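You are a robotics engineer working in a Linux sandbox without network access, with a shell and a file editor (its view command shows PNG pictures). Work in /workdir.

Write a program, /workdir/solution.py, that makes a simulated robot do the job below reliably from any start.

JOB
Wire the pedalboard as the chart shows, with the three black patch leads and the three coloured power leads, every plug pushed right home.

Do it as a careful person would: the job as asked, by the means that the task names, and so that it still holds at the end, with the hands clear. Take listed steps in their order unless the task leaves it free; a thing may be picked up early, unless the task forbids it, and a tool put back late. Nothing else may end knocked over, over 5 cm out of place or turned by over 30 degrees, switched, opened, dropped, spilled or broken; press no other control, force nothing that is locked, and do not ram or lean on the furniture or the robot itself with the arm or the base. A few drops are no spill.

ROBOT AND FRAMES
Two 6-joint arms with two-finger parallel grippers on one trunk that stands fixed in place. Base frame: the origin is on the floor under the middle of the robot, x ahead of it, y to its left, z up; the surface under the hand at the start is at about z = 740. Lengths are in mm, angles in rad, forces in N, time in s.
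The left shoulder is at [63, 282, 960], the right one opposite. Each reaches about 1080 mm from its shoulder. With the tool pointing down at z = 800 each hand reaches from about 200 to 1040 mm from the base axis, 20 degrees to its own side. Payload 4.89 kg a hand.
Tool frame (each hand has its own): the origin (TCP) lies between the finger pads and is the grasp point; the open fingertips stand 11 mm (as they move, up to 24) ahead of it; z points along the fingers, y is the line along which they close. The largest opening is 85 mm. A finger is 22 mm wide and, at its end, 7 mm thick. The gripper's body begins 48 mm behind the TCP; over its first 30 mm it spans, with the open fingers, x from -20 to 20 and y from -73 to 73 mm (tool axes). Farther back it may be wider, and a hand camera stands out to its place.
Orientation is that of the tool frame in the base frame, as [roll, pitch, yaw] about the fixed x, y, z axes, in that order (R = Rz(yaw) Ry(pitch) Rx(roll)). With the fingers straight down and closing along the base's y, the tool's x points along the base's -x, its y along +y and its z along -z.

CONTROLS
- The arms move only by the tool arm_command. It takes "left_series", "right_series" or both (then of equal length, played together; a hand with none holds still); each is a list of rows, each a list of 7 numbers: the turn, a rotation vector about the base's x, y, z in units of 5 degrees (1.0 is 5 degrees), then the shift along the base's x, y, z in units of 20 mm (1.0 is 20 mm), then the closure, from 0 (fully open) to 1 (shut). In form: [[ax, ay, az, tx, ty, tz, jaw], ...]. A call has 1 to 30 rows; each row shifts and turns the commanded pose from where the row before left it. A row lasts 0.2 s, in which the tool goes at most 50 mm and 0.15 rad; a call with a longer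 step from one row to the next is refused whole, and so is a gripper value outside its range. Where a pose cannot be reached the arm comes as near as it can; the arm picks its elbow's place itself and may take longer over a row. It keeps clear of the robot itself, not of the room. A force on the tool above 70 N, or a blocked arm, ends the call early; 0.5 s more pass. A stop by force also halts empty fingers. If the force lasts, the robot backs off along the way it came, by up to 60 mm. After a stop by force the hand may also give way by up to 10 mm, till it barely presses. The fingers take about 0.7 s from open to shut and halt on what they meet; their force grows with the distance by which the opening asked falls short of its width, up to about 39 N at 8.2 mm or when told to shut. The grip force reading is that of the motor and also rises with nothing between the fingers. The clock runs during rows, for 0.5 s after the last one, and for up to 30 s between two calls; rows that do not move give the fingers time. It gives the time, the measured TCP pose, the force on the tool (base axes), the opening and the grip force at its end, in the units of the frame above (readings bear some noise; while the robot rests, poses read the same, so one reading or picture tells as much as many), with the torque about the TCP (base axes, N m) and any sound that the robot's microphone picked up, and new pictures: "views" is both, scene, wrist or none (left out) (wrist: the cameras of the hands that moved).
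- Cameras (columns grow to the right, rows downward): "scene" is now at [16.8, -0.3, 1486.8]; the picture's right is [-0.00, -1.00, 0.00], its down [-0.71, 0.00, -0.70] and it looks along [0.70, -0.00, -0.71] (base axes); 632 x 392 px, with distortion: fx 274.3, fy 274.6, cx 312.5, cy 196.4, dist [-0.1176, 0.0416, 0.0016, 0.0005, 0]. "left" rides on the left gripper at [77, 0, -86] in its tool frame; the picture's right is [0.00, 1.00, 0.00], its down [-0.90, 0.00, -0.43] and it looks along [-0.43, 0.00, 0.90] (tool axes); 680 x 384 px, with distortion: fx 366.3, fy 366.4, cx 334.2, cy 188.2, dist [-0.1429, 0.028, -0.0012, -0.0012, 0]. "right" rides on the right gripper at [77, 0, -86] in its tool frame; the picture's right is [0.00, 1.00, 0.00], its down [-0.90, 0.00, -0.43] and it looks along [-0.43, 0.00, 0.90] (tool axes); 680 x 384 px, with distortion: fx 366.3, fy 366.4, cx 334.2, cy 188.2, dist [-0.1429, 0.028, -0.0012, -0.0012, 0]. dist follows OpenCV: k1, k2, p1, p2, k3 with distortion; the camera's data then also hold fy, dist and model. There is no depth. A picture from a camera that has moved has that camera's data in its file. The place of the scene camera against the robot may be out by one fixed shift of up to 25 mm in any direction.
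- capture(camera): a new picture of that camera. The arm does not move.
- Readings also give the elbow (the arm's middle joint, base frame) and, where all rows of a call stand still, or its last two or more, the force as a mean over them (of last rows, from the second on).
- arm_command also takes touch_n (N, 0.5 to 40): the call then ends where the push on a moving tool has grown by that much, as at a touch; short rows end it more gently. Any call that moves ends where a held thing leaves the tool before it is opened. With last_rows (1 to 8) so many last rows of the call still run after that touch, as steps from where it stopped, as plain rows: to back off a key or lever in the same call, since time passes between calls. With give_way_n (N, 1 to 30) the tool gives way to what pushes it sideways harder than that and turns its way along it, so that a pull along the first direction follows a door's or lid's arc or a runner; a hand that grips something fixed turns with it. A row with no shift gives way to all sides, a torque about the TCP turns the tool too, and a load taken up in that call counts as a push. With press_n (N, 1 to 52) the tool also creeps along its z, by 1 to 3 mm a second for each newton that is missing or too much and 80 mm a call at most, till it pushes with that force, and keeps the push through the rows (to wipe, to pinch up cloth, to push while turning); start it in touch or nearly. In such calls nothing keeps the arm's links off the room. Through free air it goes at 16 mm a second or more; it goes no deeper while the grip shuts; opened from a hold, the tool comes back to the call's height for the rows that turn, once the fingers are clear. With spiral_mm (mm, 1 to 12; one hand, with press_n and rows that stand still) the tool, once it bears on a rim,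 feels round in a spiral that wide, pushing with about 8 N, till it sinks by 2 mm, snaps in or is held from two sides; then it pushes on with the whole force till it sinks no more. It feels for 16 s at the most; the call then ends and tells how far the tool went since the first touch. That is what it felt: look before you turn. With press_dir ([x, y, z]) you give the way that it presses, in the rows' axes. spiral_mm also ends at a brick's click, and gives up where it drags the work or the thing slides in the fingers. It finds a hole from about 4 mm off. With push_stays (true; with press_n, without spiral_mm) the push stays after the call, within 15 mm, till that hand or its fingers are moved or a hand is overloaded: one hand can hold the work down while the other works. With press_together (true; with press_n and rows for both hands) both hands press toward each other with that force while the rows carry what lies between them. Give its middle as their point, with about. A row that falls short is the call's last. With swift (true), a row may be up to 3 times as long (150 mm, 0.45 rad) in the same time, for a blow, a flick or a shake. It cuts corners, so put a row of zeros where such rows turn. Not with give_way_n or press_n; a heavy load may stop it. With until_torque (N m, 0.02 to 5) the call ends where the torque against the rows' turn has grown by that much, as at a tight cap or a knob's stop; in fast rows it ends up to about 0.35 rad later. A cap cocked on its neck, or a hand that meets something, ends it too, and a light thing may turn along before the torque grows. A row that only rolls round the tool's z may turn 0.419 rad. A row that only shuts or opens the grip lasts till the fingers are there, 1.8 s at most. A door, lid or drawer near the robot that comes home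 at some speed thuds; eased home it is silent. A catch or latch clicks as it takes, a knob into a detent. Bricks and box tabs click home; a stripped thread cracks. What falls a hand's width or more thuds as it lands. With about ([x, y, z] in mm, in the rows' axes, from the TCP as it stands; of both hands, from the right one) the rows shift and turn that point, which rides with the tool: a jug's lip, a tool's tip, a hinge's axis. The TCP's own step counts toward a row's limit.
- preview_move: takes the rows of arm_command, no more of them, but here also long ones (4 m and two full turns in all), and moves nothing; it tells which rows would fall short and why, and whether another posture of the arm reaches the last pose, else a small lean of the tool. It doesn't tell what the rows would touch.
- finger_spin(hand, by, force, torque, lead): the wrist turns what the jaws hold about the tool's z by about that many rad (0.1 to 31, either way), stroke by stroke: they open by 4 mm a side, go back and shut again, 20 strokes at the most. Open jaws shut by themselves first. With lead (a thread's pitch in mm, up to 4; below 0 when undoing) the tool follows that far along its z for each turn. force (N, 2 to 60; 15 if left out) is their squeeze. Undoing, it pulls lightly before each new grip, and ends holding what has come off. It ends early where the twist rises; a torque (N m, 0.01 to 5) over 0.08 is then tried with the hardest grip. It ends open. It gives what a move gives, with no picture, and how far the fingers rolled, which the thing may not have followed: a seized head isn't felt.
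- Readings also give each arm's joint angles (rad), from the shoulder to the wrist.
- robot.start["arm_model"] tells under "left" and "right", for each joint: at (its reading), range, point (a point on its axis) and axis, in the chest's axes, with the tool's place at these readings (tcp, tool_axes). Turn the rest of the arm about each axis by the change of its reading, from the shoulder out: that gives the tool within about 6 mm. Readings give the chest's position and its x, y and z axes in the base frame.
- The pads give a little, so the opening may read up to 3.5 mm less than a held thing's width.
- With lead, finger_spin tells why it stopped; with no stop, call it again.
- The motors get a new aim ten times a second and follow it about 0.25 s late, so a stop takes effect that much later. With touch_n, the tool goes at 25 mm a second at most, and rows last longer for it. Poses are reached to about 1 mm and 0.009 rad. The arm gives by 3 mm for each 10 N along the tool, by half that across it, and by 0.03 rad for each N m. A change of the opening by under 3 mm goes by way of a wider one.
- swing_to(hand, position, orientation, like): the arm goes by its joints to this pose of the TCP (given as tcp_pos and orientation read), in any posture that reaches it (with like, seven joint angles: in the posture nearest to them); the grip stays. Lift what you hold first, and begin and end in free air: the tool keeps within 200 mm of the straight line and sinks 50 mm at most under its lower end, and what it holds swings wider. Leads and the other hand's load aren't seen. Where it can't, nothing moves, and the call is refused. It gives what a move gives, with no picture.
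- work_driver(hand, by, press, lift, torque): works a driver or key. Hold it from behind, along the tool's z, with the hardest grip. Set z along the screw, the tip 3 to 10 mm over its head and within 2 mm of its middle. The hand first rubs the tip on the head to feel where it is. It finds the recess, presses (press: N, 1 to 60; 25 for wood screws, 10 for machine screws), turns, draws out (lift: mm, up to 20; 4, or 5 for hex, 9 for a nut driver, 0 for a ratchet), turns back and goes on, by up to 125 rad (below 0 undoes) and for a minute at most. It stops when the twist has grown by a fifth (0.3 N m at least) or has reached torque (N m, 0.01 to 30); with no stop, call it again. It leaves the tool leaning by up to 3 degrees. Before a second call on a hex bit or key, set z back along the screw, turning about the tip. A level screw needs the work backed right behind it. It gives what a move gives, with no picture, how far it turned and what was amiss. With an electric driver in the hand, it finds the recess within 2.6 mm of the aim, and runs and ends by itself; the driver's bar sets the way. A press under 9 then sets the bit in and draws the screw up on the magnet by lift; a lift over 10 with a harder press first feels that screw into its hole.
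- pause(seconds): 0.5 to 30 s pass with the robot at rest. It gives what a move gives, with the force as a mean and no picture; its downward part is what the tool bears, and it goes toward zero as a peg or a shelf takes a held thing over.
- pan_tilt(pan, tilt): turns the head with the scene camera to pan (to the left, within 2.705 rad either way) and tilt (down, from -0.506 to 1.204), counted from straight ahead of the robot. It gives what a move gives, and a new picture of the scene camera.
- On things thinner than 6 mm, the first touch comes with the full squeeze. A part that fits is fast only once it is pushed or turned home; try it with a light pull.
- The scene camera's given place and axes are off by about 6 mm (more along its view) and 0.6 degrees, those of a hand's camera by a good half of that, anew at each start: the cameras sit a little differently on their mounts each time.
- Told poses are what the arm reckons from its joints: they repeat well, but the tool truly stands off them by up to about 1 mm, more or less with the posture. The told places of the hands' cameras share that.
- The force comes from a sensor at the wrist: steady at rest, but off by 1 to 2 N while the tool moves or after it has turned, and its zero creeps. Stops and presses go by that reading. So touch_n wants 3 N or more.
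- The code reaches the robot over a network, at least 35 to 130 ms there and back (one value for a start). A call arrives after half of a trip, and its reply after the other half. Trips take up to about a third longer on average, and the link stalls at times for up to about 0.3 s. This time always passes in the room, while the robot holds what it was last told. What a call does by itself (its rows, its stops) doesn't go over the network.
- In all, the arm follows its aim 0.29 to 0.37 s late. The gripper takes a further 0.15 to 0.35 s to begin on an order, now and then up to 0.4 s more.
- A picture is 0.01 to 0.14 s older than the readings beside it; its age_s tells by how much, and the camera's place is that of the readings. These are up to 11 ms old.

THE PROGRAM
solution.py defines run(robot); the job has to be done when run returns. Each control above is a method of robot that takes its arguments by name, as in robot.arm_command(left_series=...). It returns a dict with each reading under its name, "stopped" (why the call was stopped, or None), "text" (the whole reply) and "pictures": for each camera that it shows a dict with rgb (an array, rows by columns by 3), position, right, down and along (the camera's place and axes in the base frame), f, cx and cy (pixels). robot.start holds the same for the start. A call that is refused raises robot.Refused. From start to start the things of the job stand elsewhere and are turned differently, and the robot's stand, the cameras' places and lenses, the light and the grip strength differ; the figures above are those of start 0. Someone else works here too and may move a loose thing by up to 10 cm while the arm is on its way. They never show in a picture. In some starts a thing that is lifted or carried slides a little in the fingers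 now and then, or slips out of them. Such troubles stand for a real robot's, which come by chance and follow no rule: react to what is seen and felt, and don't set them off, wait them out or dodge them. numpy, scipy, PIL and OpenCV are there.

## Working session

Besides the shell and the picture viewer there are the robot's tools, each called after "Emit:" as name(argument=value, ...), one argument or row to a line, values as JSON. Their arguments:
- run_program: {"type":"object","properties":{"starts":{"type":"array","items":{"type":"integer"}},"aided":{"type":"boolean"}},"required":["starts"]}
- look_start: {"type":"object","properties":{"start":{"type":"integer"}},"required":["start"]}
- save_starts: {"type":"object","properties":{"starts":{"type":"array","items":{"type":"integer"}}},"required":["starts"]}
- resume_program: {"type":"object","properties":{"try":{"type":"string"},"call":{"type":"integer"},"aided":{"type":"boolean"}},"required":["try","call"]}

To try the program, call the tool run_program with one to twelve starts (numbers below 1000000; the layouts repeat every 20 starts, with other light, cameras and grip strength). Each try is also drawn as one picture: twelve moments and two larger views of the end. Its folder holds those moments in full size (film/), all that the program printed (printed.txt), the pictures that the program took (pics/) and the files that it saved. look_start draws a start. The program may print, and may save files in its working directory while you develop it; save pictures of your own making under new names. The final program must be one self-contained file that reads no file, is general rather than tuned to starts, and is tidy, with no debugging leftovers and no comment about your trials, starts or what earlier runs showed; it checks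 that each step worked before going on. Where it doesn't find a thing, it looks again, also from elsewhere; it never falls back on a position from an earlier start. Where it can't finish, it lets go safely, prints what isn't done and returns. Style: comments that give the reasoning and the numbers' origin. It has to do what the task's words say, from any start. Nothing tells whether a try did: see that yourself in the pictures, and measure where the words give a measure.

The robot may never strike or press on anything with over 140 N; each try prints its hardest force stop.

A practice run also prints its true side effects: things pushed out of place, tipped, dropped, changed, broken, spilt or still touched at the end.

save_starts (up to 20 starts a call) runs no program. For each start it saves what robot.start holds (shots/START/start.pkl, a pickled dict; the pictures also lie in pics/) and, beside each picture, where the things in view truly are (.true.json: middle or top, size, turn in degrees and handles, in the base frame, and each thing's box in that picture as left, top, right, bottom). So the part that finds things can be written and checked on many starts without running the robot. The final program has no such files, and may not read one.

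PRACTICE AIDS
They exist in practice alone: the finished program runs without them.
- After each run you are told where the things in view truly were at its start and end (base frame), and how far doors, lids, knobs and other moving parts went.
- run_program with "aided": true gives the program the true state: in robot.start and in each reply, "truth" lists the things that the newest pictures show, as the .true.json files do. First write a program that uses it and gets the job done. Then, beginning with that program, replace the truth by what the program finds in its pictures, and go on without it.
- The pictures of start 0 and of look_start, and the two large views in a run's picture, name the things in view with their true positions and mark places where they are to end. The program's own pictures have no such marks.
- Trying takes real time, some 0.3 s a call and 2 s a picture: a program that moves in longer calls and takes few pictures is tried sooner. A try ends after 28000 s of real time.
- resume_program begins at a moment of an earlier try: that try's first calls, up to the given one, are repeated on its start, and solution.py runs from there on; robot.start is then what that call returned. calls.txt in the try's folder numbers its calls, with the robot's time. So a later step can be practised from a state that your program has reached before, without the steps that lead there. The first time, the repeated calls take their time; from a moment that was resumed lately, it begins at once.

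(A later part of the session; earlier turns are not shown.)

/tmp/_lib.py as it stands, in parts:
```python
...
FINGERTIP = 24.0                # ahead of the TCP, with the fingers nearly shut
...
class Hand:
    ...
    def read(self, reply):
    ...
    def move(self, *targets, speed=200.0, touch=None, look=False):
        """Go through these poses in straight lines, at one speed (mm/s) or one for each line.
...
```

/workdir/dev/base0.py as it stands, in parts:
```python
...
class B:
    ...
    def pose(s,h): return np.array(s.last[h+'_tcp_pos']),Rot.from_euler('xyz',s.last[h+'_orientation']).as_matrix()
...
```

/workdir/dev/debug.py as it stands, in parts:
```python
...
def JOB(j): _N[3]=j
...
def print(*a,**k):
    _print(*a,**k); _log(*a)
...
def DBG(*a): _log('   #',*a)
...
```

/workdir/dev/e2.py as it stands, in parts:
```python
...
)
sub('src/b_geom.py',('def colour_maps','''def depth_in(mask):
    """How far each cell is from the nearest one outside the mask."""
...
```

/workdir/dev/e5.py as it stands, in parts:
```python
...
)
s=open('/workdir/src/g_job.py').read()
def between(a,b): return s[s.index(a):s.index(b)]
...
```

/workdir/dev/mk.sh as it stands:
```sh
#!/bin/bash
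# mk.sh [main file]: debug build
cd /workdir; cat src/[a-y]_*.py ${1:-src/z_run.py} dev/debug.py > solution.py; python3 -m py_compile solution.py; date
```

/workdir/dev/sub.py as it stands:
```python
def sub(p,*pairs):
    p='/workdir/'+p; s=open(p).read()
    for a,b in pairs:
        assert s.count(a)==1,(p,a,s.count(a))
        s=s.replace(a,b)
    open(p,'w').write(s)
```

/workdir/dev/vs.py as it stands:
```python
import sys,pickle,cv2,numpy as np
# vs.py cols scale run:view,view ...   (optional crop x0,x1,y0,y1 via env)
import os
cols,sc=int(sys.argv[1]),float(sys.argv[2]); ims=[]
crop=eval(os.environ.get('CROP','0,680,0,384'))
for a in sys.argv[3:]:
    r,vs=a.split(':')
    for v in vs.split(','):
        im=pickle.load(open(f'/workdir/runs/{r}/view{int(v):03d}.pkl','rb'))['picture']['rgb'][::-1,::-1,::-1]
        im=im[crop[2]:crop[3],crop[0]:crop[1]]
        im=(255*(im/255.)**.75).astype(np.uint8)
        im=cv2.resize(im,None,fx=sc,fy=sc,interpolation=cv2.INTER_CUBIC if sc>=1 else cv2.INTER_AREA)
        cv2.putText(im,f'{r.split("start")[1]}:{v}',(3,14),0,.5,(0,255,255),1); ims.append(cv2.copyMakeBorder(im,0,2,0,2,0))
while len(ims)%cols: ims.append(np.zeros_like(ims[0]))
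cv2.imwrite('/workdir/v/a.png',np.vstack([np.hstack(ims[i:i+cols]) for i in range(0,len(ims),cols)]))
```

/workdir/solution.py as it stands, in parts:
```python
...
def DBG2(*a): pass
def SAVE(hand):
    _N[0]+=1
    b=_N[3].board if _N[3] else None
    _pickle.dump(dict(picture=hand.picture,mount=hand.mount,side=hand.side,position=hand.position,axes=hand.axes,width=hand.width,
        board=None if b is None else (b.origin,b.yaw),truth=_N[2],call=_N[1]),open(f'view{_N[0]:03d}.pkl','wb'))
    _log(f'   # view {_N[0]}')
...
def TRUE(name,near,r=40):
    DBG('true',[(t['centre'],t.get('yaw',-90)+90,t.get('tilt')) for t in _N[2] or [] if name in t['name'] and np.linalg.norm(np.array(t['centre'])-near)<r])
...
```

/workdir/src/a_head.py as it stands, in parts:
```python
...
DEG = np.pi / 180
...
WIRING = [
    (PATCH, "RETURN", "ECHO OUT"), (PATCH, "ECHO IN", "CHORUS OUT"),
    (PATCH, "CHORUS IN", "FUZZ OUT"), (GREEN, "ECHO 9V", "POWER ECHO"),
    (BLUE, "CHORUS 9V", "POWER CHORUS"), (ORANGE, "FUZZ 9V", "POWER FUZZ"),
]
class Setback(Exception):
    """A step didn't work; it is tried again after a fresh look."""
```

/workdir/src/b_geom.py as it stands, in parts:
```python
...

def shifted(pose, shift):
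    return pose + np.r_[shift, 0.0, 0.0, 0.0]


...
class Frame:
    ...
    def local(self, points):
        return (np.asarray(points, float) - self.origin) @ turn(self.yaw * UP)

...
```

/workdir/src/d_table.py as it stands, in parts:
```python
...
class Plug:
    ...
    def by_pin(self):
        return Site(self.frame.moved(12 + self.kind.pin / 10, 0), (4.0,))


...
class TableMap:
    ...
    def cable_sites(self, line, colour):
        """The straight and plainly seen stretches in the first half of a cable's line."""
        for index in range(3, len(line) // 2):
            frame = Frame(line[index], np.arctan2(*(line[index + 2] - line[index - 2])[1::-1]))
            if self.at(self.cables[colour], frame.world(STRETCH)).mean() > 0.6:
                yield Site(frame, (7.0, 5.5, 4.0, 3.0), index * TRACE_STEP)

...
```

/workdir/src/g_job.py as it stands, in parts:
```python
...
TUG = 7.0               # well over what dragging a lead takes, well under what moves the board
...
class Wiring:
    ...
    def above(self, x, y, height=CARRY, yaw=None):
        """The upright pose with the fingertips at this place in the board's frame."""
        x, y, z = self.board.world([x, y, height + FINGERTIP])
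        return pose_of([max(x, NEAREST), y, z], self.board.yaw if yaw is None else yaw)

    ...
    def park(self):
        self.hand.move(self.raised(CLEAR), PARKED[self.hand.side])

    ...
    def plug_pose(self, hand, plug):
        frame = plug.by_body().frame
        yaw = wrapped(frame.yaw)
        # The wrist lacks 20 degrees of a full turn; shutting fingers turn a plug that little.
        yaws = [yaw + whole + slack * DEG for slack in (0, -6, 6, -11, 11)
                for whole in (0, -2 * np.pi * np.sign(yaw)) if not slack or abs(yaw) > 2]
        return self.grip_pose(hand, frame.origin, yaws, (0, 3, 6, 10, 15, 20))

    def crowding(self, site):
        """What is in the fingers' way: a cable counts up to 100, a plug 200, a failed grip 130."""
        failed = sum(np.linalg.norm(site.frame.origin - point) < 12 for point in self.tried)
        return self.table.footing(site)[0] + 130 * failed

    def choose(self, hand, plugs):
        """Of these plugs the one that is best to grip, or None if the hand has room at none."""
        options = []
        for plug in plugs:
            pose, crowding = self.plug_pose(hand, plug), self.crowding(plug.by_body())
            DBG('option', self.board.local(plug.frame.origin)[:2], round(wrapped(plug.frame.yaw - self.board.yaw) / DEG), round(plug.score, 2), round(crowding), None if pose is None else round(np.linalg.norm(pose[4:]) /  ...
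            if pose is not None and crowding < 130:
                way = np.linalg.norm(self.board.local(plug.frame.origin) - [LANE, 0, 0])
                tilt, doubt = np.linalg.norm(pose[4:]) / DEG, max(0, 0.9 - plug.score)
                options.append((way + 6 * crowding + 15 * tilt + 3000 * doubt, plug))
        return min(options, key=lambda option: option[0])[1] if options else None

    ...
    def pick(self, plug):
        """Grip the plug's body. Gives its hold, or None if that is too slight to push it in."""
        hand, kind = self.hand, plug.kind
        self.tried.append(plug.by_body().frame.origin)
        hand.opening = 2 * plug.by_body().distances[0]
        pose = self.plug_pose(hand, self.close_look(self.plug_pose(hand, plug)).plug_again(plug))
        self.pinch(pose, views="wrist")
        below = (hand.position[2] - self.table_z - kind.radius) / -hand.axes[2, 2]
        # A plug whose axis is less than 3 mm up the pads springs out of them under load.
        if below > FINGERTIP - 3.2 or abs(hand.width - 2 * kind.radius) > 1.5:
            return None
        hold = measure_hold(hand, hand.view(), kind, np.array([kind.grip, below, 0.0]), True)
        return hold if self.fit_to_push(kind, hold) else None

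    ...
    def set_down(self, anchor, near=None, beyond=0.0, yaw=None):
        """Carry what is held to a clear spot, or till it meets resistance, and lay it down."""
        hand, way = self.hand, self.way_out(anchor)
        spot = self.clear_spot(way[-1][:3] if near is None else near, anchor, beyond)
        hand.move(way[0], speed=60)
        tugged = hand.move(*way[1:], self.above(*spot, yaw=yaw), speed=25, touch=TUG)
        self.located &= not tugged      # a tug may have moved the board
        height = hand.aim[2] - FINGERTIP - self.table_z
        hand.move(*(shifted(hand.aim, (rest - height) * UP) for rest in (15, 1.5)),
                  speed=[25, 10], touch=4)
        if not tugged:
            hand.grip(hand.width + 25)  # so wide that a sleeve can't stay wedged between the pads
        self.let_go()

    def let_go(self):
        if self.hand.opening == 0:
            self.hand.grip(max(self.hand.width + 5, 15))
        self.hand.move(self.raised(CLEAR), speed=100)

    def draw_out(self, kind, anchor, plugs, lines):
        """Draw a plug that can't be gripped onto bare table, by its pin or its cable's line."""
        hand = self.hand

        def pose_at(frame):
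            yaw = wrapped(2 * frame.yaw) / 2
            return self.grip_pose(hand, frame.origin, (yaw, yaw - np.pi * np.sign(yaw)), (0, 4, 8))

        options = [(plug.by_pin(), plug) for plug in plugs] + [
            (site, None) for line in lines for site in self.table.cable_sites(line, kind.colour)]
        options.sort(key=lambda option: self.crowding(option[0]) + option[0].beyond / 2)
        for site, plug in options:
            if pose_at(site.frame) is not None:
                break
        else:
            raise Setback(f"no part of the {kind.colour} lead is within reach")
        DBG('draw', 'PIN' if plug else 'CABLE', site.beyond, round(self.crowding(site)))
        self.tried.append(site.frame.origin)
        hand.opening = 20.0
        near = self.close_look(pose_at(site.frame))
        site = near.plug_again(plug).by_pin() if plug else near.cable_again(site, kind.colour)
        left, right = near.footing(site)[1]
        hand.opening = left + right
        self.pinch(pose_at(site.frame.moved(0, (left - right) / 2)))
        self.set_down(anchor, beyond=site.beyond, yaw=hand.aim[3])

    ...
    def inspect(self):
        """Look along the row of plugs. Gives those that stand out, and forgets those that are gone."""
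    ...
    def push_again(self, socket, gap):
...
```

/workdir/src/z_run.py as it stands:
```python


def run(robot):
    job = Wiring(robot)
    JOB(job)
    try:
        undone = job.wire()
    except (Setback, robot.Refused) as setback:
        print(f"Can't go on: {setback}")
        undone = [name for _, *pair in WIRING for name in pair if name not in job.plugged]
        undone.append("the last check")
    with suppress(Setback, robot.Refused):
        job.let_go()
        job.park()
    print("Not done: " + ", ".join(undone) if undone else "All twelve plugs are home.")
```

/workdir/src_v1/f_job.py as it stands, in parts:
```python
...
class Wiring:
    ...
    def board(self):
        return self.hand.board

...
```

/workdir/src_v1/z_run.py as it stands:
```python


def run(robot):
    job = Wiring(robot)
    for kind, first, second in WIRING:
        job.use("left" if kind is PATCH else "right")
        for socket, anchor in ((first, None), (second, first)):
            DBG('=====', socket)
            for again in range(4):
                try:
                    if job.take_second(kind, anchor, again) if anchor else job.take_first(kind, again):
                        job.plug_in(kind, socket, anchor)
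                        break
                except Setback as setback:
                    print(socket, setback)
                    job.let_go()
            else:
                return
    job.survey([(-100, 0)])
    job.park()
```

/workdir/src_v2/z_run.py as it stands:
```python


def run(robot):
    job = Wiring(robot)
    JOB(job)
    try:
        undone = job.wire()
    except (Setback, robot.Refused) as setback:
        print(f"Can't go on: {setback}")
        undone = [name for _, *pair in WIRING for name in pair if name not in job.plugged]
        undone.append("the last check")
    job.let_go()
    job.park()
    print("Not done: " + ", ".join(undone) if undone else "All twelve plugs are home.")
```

View /workdir/v/a.png

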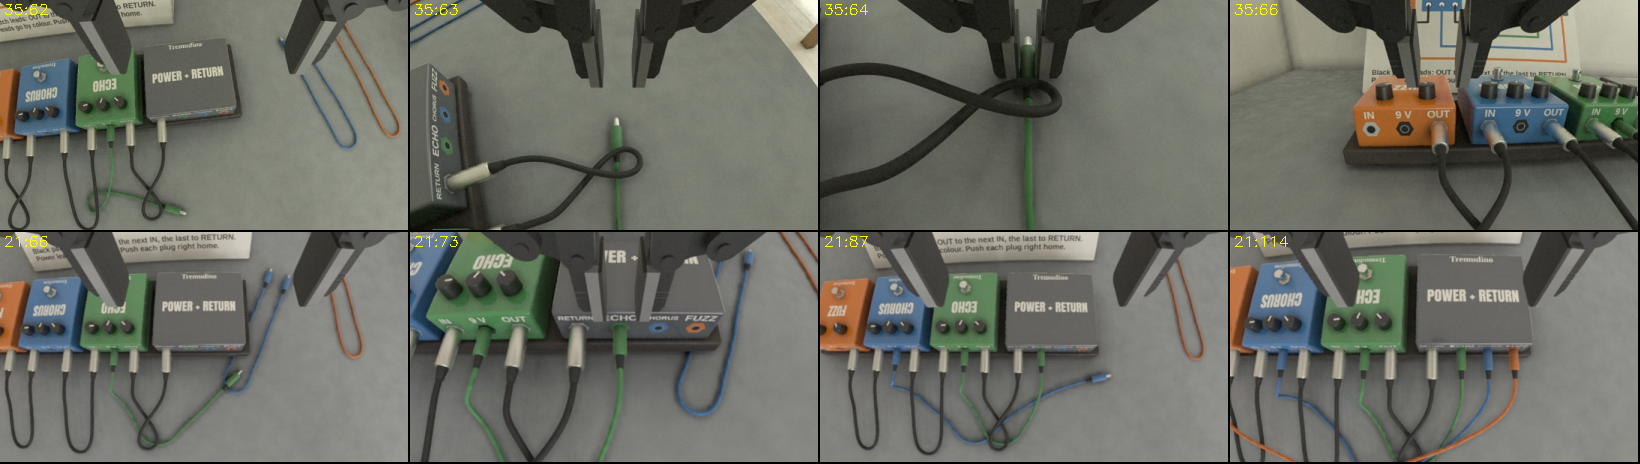

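```bash
cd /workdir/dev && cat > e6.py <<'E'
from sub import sub
s=open('/workdir/src/g_job.py').read()
def between(a,b): return s[s.index(a):s.index(b)]
sub('src/g_job.py',
('yaws, (0, 3, 6, 10, 15, 20))','yaws, (0, 3, 6, 9))'),
('''        """Grip the plug's body. Gives its hold, or None if that is too slight to push it in."""''',
 '''        """Grip the plug's body. Gives its hold, or None if that won't do to push it in."""'''),
('''        if below > FINGERTIP - 3.2 or abs(hand.width - 2 * kind.radius) > 1.5:
            return None
''','''        if below > FINGERTIP - 3.2 or abs(hand.width - 2 * kind.radius) > 1.5:
            self.let_go()
            raise Setback("something keeps the fingers from closing round the plug")
'''),
('''        tugged = hand.move(*way[1:], self.above(*spot, yaw=yaw), speed=25, touch=TUG)
        self.located &= not tugged      # a tug may have moved the board
''','''        if hand.move(*way[1:], self.above(*spot, yaw=yaw), speed=25, touch=TUG):
            self.located = False        # a tug may have moved the board
'''),
('''        if not tugged:
''','''        if self.board.local(hand.position)[0] < -70:
'''),
('(0, 4, 8))','(0, 4, 8, 14))'),
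(between('        options = [(plug.by_pin(), plug)','        DBG(\'draw\''),
'''        sites = [(plug.by_pin(), plug) for plug in plugs] + [
            (site, None) for line in lines for site in self.table.cable_sites(line, kind.colour)]
        options = [(self.crowding(site) + site.beyond / 2 + tilt_of(pose) ** 2 / 2, site, plug)
                   for site, plug in sites if (pose := pose_at(site.frame)) is not None]
        if not options:
            raise Setback(f"no part of the {kind.colour} lead is within reach")
        _, site, plug = min(options, key=lambda option: option[0])
'''),
('''                tilt, doubt = np.linalg.norm(pose[4:]) / DEG, max(0, 0.9 - plug.score)
                options.append((way + 6 * crowding + 15 * tilt + 3000 * doubt, plug))
''','''                doubt = max(0, 0.9 - plug.score)
                options.append((way + 6 * crowding + 15 * tilt_of(pose) + 3000 * doubt, plug))
'''))
sub('src/b_geom.py',('def shifted(','''def tilt_of(pose):
    """How far the fingers are from pointing straight down, in degrees."""
    return np.linalg.norm(pose[4:]) / DEG


def shifted('''))
E
python3 e6.py; cat > main_pa.py <<'E'


def run(robot):
    job = Wiring(robot)
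    JOB(job)
    job.plugged = {name: kind for kind, *pair in WIRING for name in pair}
    job.right.calibrated = True
    job.right.mount = np.array(MOUNT[:3] + [m * DEG for m in MOUNT[3:]])
    job.table_z = 740.2
    print(job.inspect())
    for name in ("ECHO IN", "CHORUS 9V", "POWER CHORUS"):
        DBG('=====', name)
        try:
            job.push_again(name, 1.5)
        except Setback as s:
            print(s); job.let_go()
    print(job.inspect())
    job.park()
E
grep "# sockets" ../runs/015_start31/log.txt | tail -1
```

```text
   # sockets [4. 3. 7. 5. 5.] 1.0 0.15 [694.7   8.7 740.4] 0.56 [ 1.6 -0.7  0. ] [ 0.3  0.4 -0.1]
```

```bash
cd /workdir && echo "MOUNT=[1.6,-.7,0,.3,.4,-.1]" >> dev/main_pa.py && dev/mk.sh dev/main_pa.py
```

```text
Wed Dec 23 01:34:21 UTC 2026
```

Emit:
resume_program(
  try="runs/015_start31",
  call=260,
)

```text
start 31: the program ran to its end; ended at 663 s after 50 calls; force stops 0; side effects: none; picture: runs/016_start31/film.png
truly, at the start (base frame, mm): black patch lead middle [580.0, 275.0, 744.0]; patch plug middle [663.0, 319.0, 746.0], turned -73.0 degrees; patch plug middle [673.0, 286.0, 746.0], turned -73.0 degrees; black patch lead middle [760.0, 462.0, 744.0]; patch plug middle [846.0, 424.0, 746.0], turned -124.0 degrees; patch plug middle [827.0, 396.0, 746.0], turned -124.0 degrees; black patch lead middle [535.0, 424.0, 744.0]; patch plug middle [609.0, 482.0, 746.0], turned -62.0 degrees; patch plug middle [625.0, 452.0, 746.0], turned -62.0 degrees; green power lead middle [557.0, -238.0, 743.0]; green power plug middle [646.0, -233.0, 745.0], turned -97.0 degrees; green power plug middle [642.0, -266.0, 745.0], turned -97.0 degrees; blue power lead middle [728.0, -330.0,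 742.0]; blue power plug middle [843.0, -299.0, 745.0], turned -83.0 degrees; blue power plug middle [847.0, -333.0, 745.0], turned -83.0 degrees; orange power lead middle [633.0, -370.0, 742.0]
truly, at the end (base frame, mm): black patch lead middle [602.0, -78.0, 772.0]; patch plug middle [689.0, -103.0, 783.0], turned -90.0 degrees; patch plug middle [688.0, -56.0, 783.0], turned -89.0 degrees; black patch lead middle [595.0, 129.0, 772.0]; patch plug middle [686.0, 154.0, 783.0], turned -90.0 degrees; patch plug middle [687.0, 109.0, 783.0], turned -89.0 degrees; black patch lead middle [595.0, 24.0, 775.0]; patch plug middle [687.0, 49.0, 783.0], turned -89.0 degrees; patch plug middle [688.0, 4.0, 783.0], turned -90.0 degrees; green power lead middle [601.0, -81.0, 765.0]; green power plug middle [683.0, -26.0, 783.0], turned -89.0 degrees; green power plug middle [684.0, -135.0, 783.0], turned -90.0 degrees; blue power lead middle [600.0, -40.0, 771.0]; blue power plug middle [684.0, -165.0, 783.0], turned -90.0 degrees; blue power plug middle [682.0, 79.0, 783.0], turned 90.0 degrees; orange power lead middle [576.0, -6.0, 764.0]
{}
{}
```

```bash
cd /workdir && grep "#" runs/016_start31/log.txt | grep -v "view\|true\|board" | sed "s/'[A-Z0-9 ]*': //g" | cut -c1-130; grep "^>" runs/016_start31/log.txt | sed -n 9,19p | cut -c1-120; python3 dev/vs.py 4 0.6 016_start31:2,3,6,7
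```

```text
   # sockets [1.] 1.0 0.11 [695.6   8.9 740.2] 0.72 [ 1.6 -0.7  0. ] [ 0.3  0.4 -0.1]
   # sockets [1. 1.] 1.0 0.11 [695.5   8.9 740.2] 0.72 [ 1.6 -0.7  0. ] [ 0.3  0.4 -0.1]
   # gaps {0.9, 0.7, 0.5, 0.5, 0.8, 0.9, 1.1, 0.9, 1.2, 1.2, 1.5, 1.5}
   # ===== ECHO IN
   # push 1.0 1.8 9.6 False 
   # push 2.6 1.8 13.3 False 
   # push 4.2 1.7 18.8 False 
   # push 5.8 1.5 20.6 False 
   # push 7.4 0.6 23.8 False 
   # push 9.0 -0.7 23.8 False 
   # push 10.6 -2.9 23.4 False 
   # push 12.2 -4.1 23.6 False 
   # push 13.8 -5.9 24.9 False 
   # gap 0.40000000000179625
   # ===== CHORUS 9V
   # push 1.0 1.5 5.2 False 
   # push 2.6 1.4 10.5 False 
   # push 4.2 1.3 13.7 False 
   # push 5.8 1.2 18.7 False 
   # gap 0.39999999999983515
   # ===== POWER CHORUS
   # push 1.0 1.8 5.6 False 
   # push 2.6 1.7 11.8 False 
   # push 4.2 1.6 14.9 False 
   # gap 1.099999999999845
   # gaps {0.8, 0.7, 0.6, 0.3, 0.7, 0.9, 0.7, 0.8, 0.7, 0.9, 1.1, 1.4}
> 9 t=606.7 r=26 arm r n=3  p=[675.9, 4.2, 824.0] F=[-0.8, -0.2, 0.1] w=18.3 g=0.1  
> 10 t=609.8 r=29 arm r n=12 {'touch_n': 4.0} p=[676.1, 4.3, 799.8] F=[0.5, 0.3, 0.3] w=18.3 g=0.0  
> 11 t=611.1 r=32 arm r n=1  p=[676.1, 4.1, 799.9] F=[0.1, -0.8, 0.2] w=12.8 g=28.2  
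> 12 t=612.1 r=35 arm r n=1  p=[676.1, 4.1, 799.9] F=[0.3, -0.5, 0.2] w=12.8 g=27.6  
> 13 t=613.2 r=39 arm r n=2 {'touch_n': 24.0} p=[676.2, 4.1, 800.0] F=[-9.3, -2.6, 1.8] w=12.8 g=27.8  
> 14 t=614.1 r=43 arm r n=1  p=[676.2, 4.1, 800.1] F=[-13.0, -2.9, 2.3] w=12.8 g=27.5  
> 15 t=615.0 r=47 arm r n=1  p=[676.3, 4.1, 800.1] F=[-18.5, -4.0, 4.2] w=12.8 g=28.2  
> 16 t=616.0 r=50 arm r n=1  p=[676.5, 4.1, 800.0] F=[-20.3, -4.0, 4.5] w=12.8 g=28.1  
> 17 t=616.9 r=53 arm r n=1  p=[677.4, 3.9, 799.5] F=[-23.5, -3.9, 4.3] w=12.8 g=27.9  
> 18 t=617.8 r=56 arm r n=1  p=[678.7, 3.9, 799.3] F=[-23.5, -4.4, 3.8] w=12.8 g=28.0  
> 19 t=618.8 r=59 arm r n=1  p=[680.9, 4.2, 798.6] F=[-23.1, -4.1, 3.7] w=12.8 g=27.1  
```

View /workdir/v/a.png

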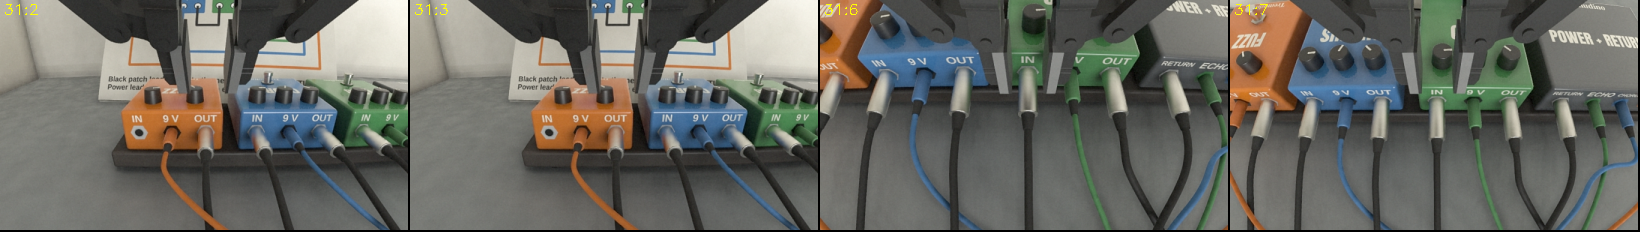

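```bash
cd /workdir && cat > dev/final.sh <<'E'
#!/bin/bash
# clean build -> $1 (default solution.py)
cd /workdir; out=${1:-solution.py}
cat src/[a-z]_*.py | grep -vE '^\s*(DBG|DBG2|TRUE|SAVE|JOB)\(' > $out; python3 -m py_compile $out
awk 'length>100{print FNR": "length": "$0}' $out; grep -nE 'DBG|TRUE\(|SAVE|JOB\(' $out; wc -l $out
E
chmod +x dev/final.sh; dev/final.sh /tmp/clean.py; dev/mk.sh
```

```text
532: 101:             if (signs(place) > [0.33, 0.45, 0.45]).all():       # a plain plug has 0.7 to 0.9 of each
669: 101:         short = "out of reach" in reply["text"] or np.linalg.norm(self.position - poses[-1][:3]) > 15
762: 101:     """A mark near the plug's tip: its place along and over the axis, and its strength at each point.
826: 101:     edges = max((rear_edge(profile(view, board.world(box(along, [SOCKET_Y[name] + aside], [height])),
827: 102:                                    across), kind) - 0.05 * abs(aside) for aside in (0, -2, 2, -4, 4)),
961: 103:         """Map the table before the board or, far enough out, beside it. Each attempt differs a bit."""
989: 102:         """Of these black plugs, which look alike, the anchored lead's; none while that's in doubt."""
1029: 101:         outline = [box([-x, 0, x], np.linspace(-y, y, 9), [FINGERTIP - height]) for height, x, y in (
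1168: 103:             return self.grip_pose(hand, frame.origin, (yaw, yaw - np.pi * np.sign(yaw)), (0, 4, 8, 14))
1334: 103:         """Look along the row of plugs. Gives those that stand out, and forgets those that are gone."""
1340: 103:                          for name, kind in self.plugged.items() if abs(SOCKET_Y[name] - middle) < 100})
1367: 101:         """Do the job, check it and mend what the check shows. Gives the sockets that aren't done."""
1401 /tmp/clean.py
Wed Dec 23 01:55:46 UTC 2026
```

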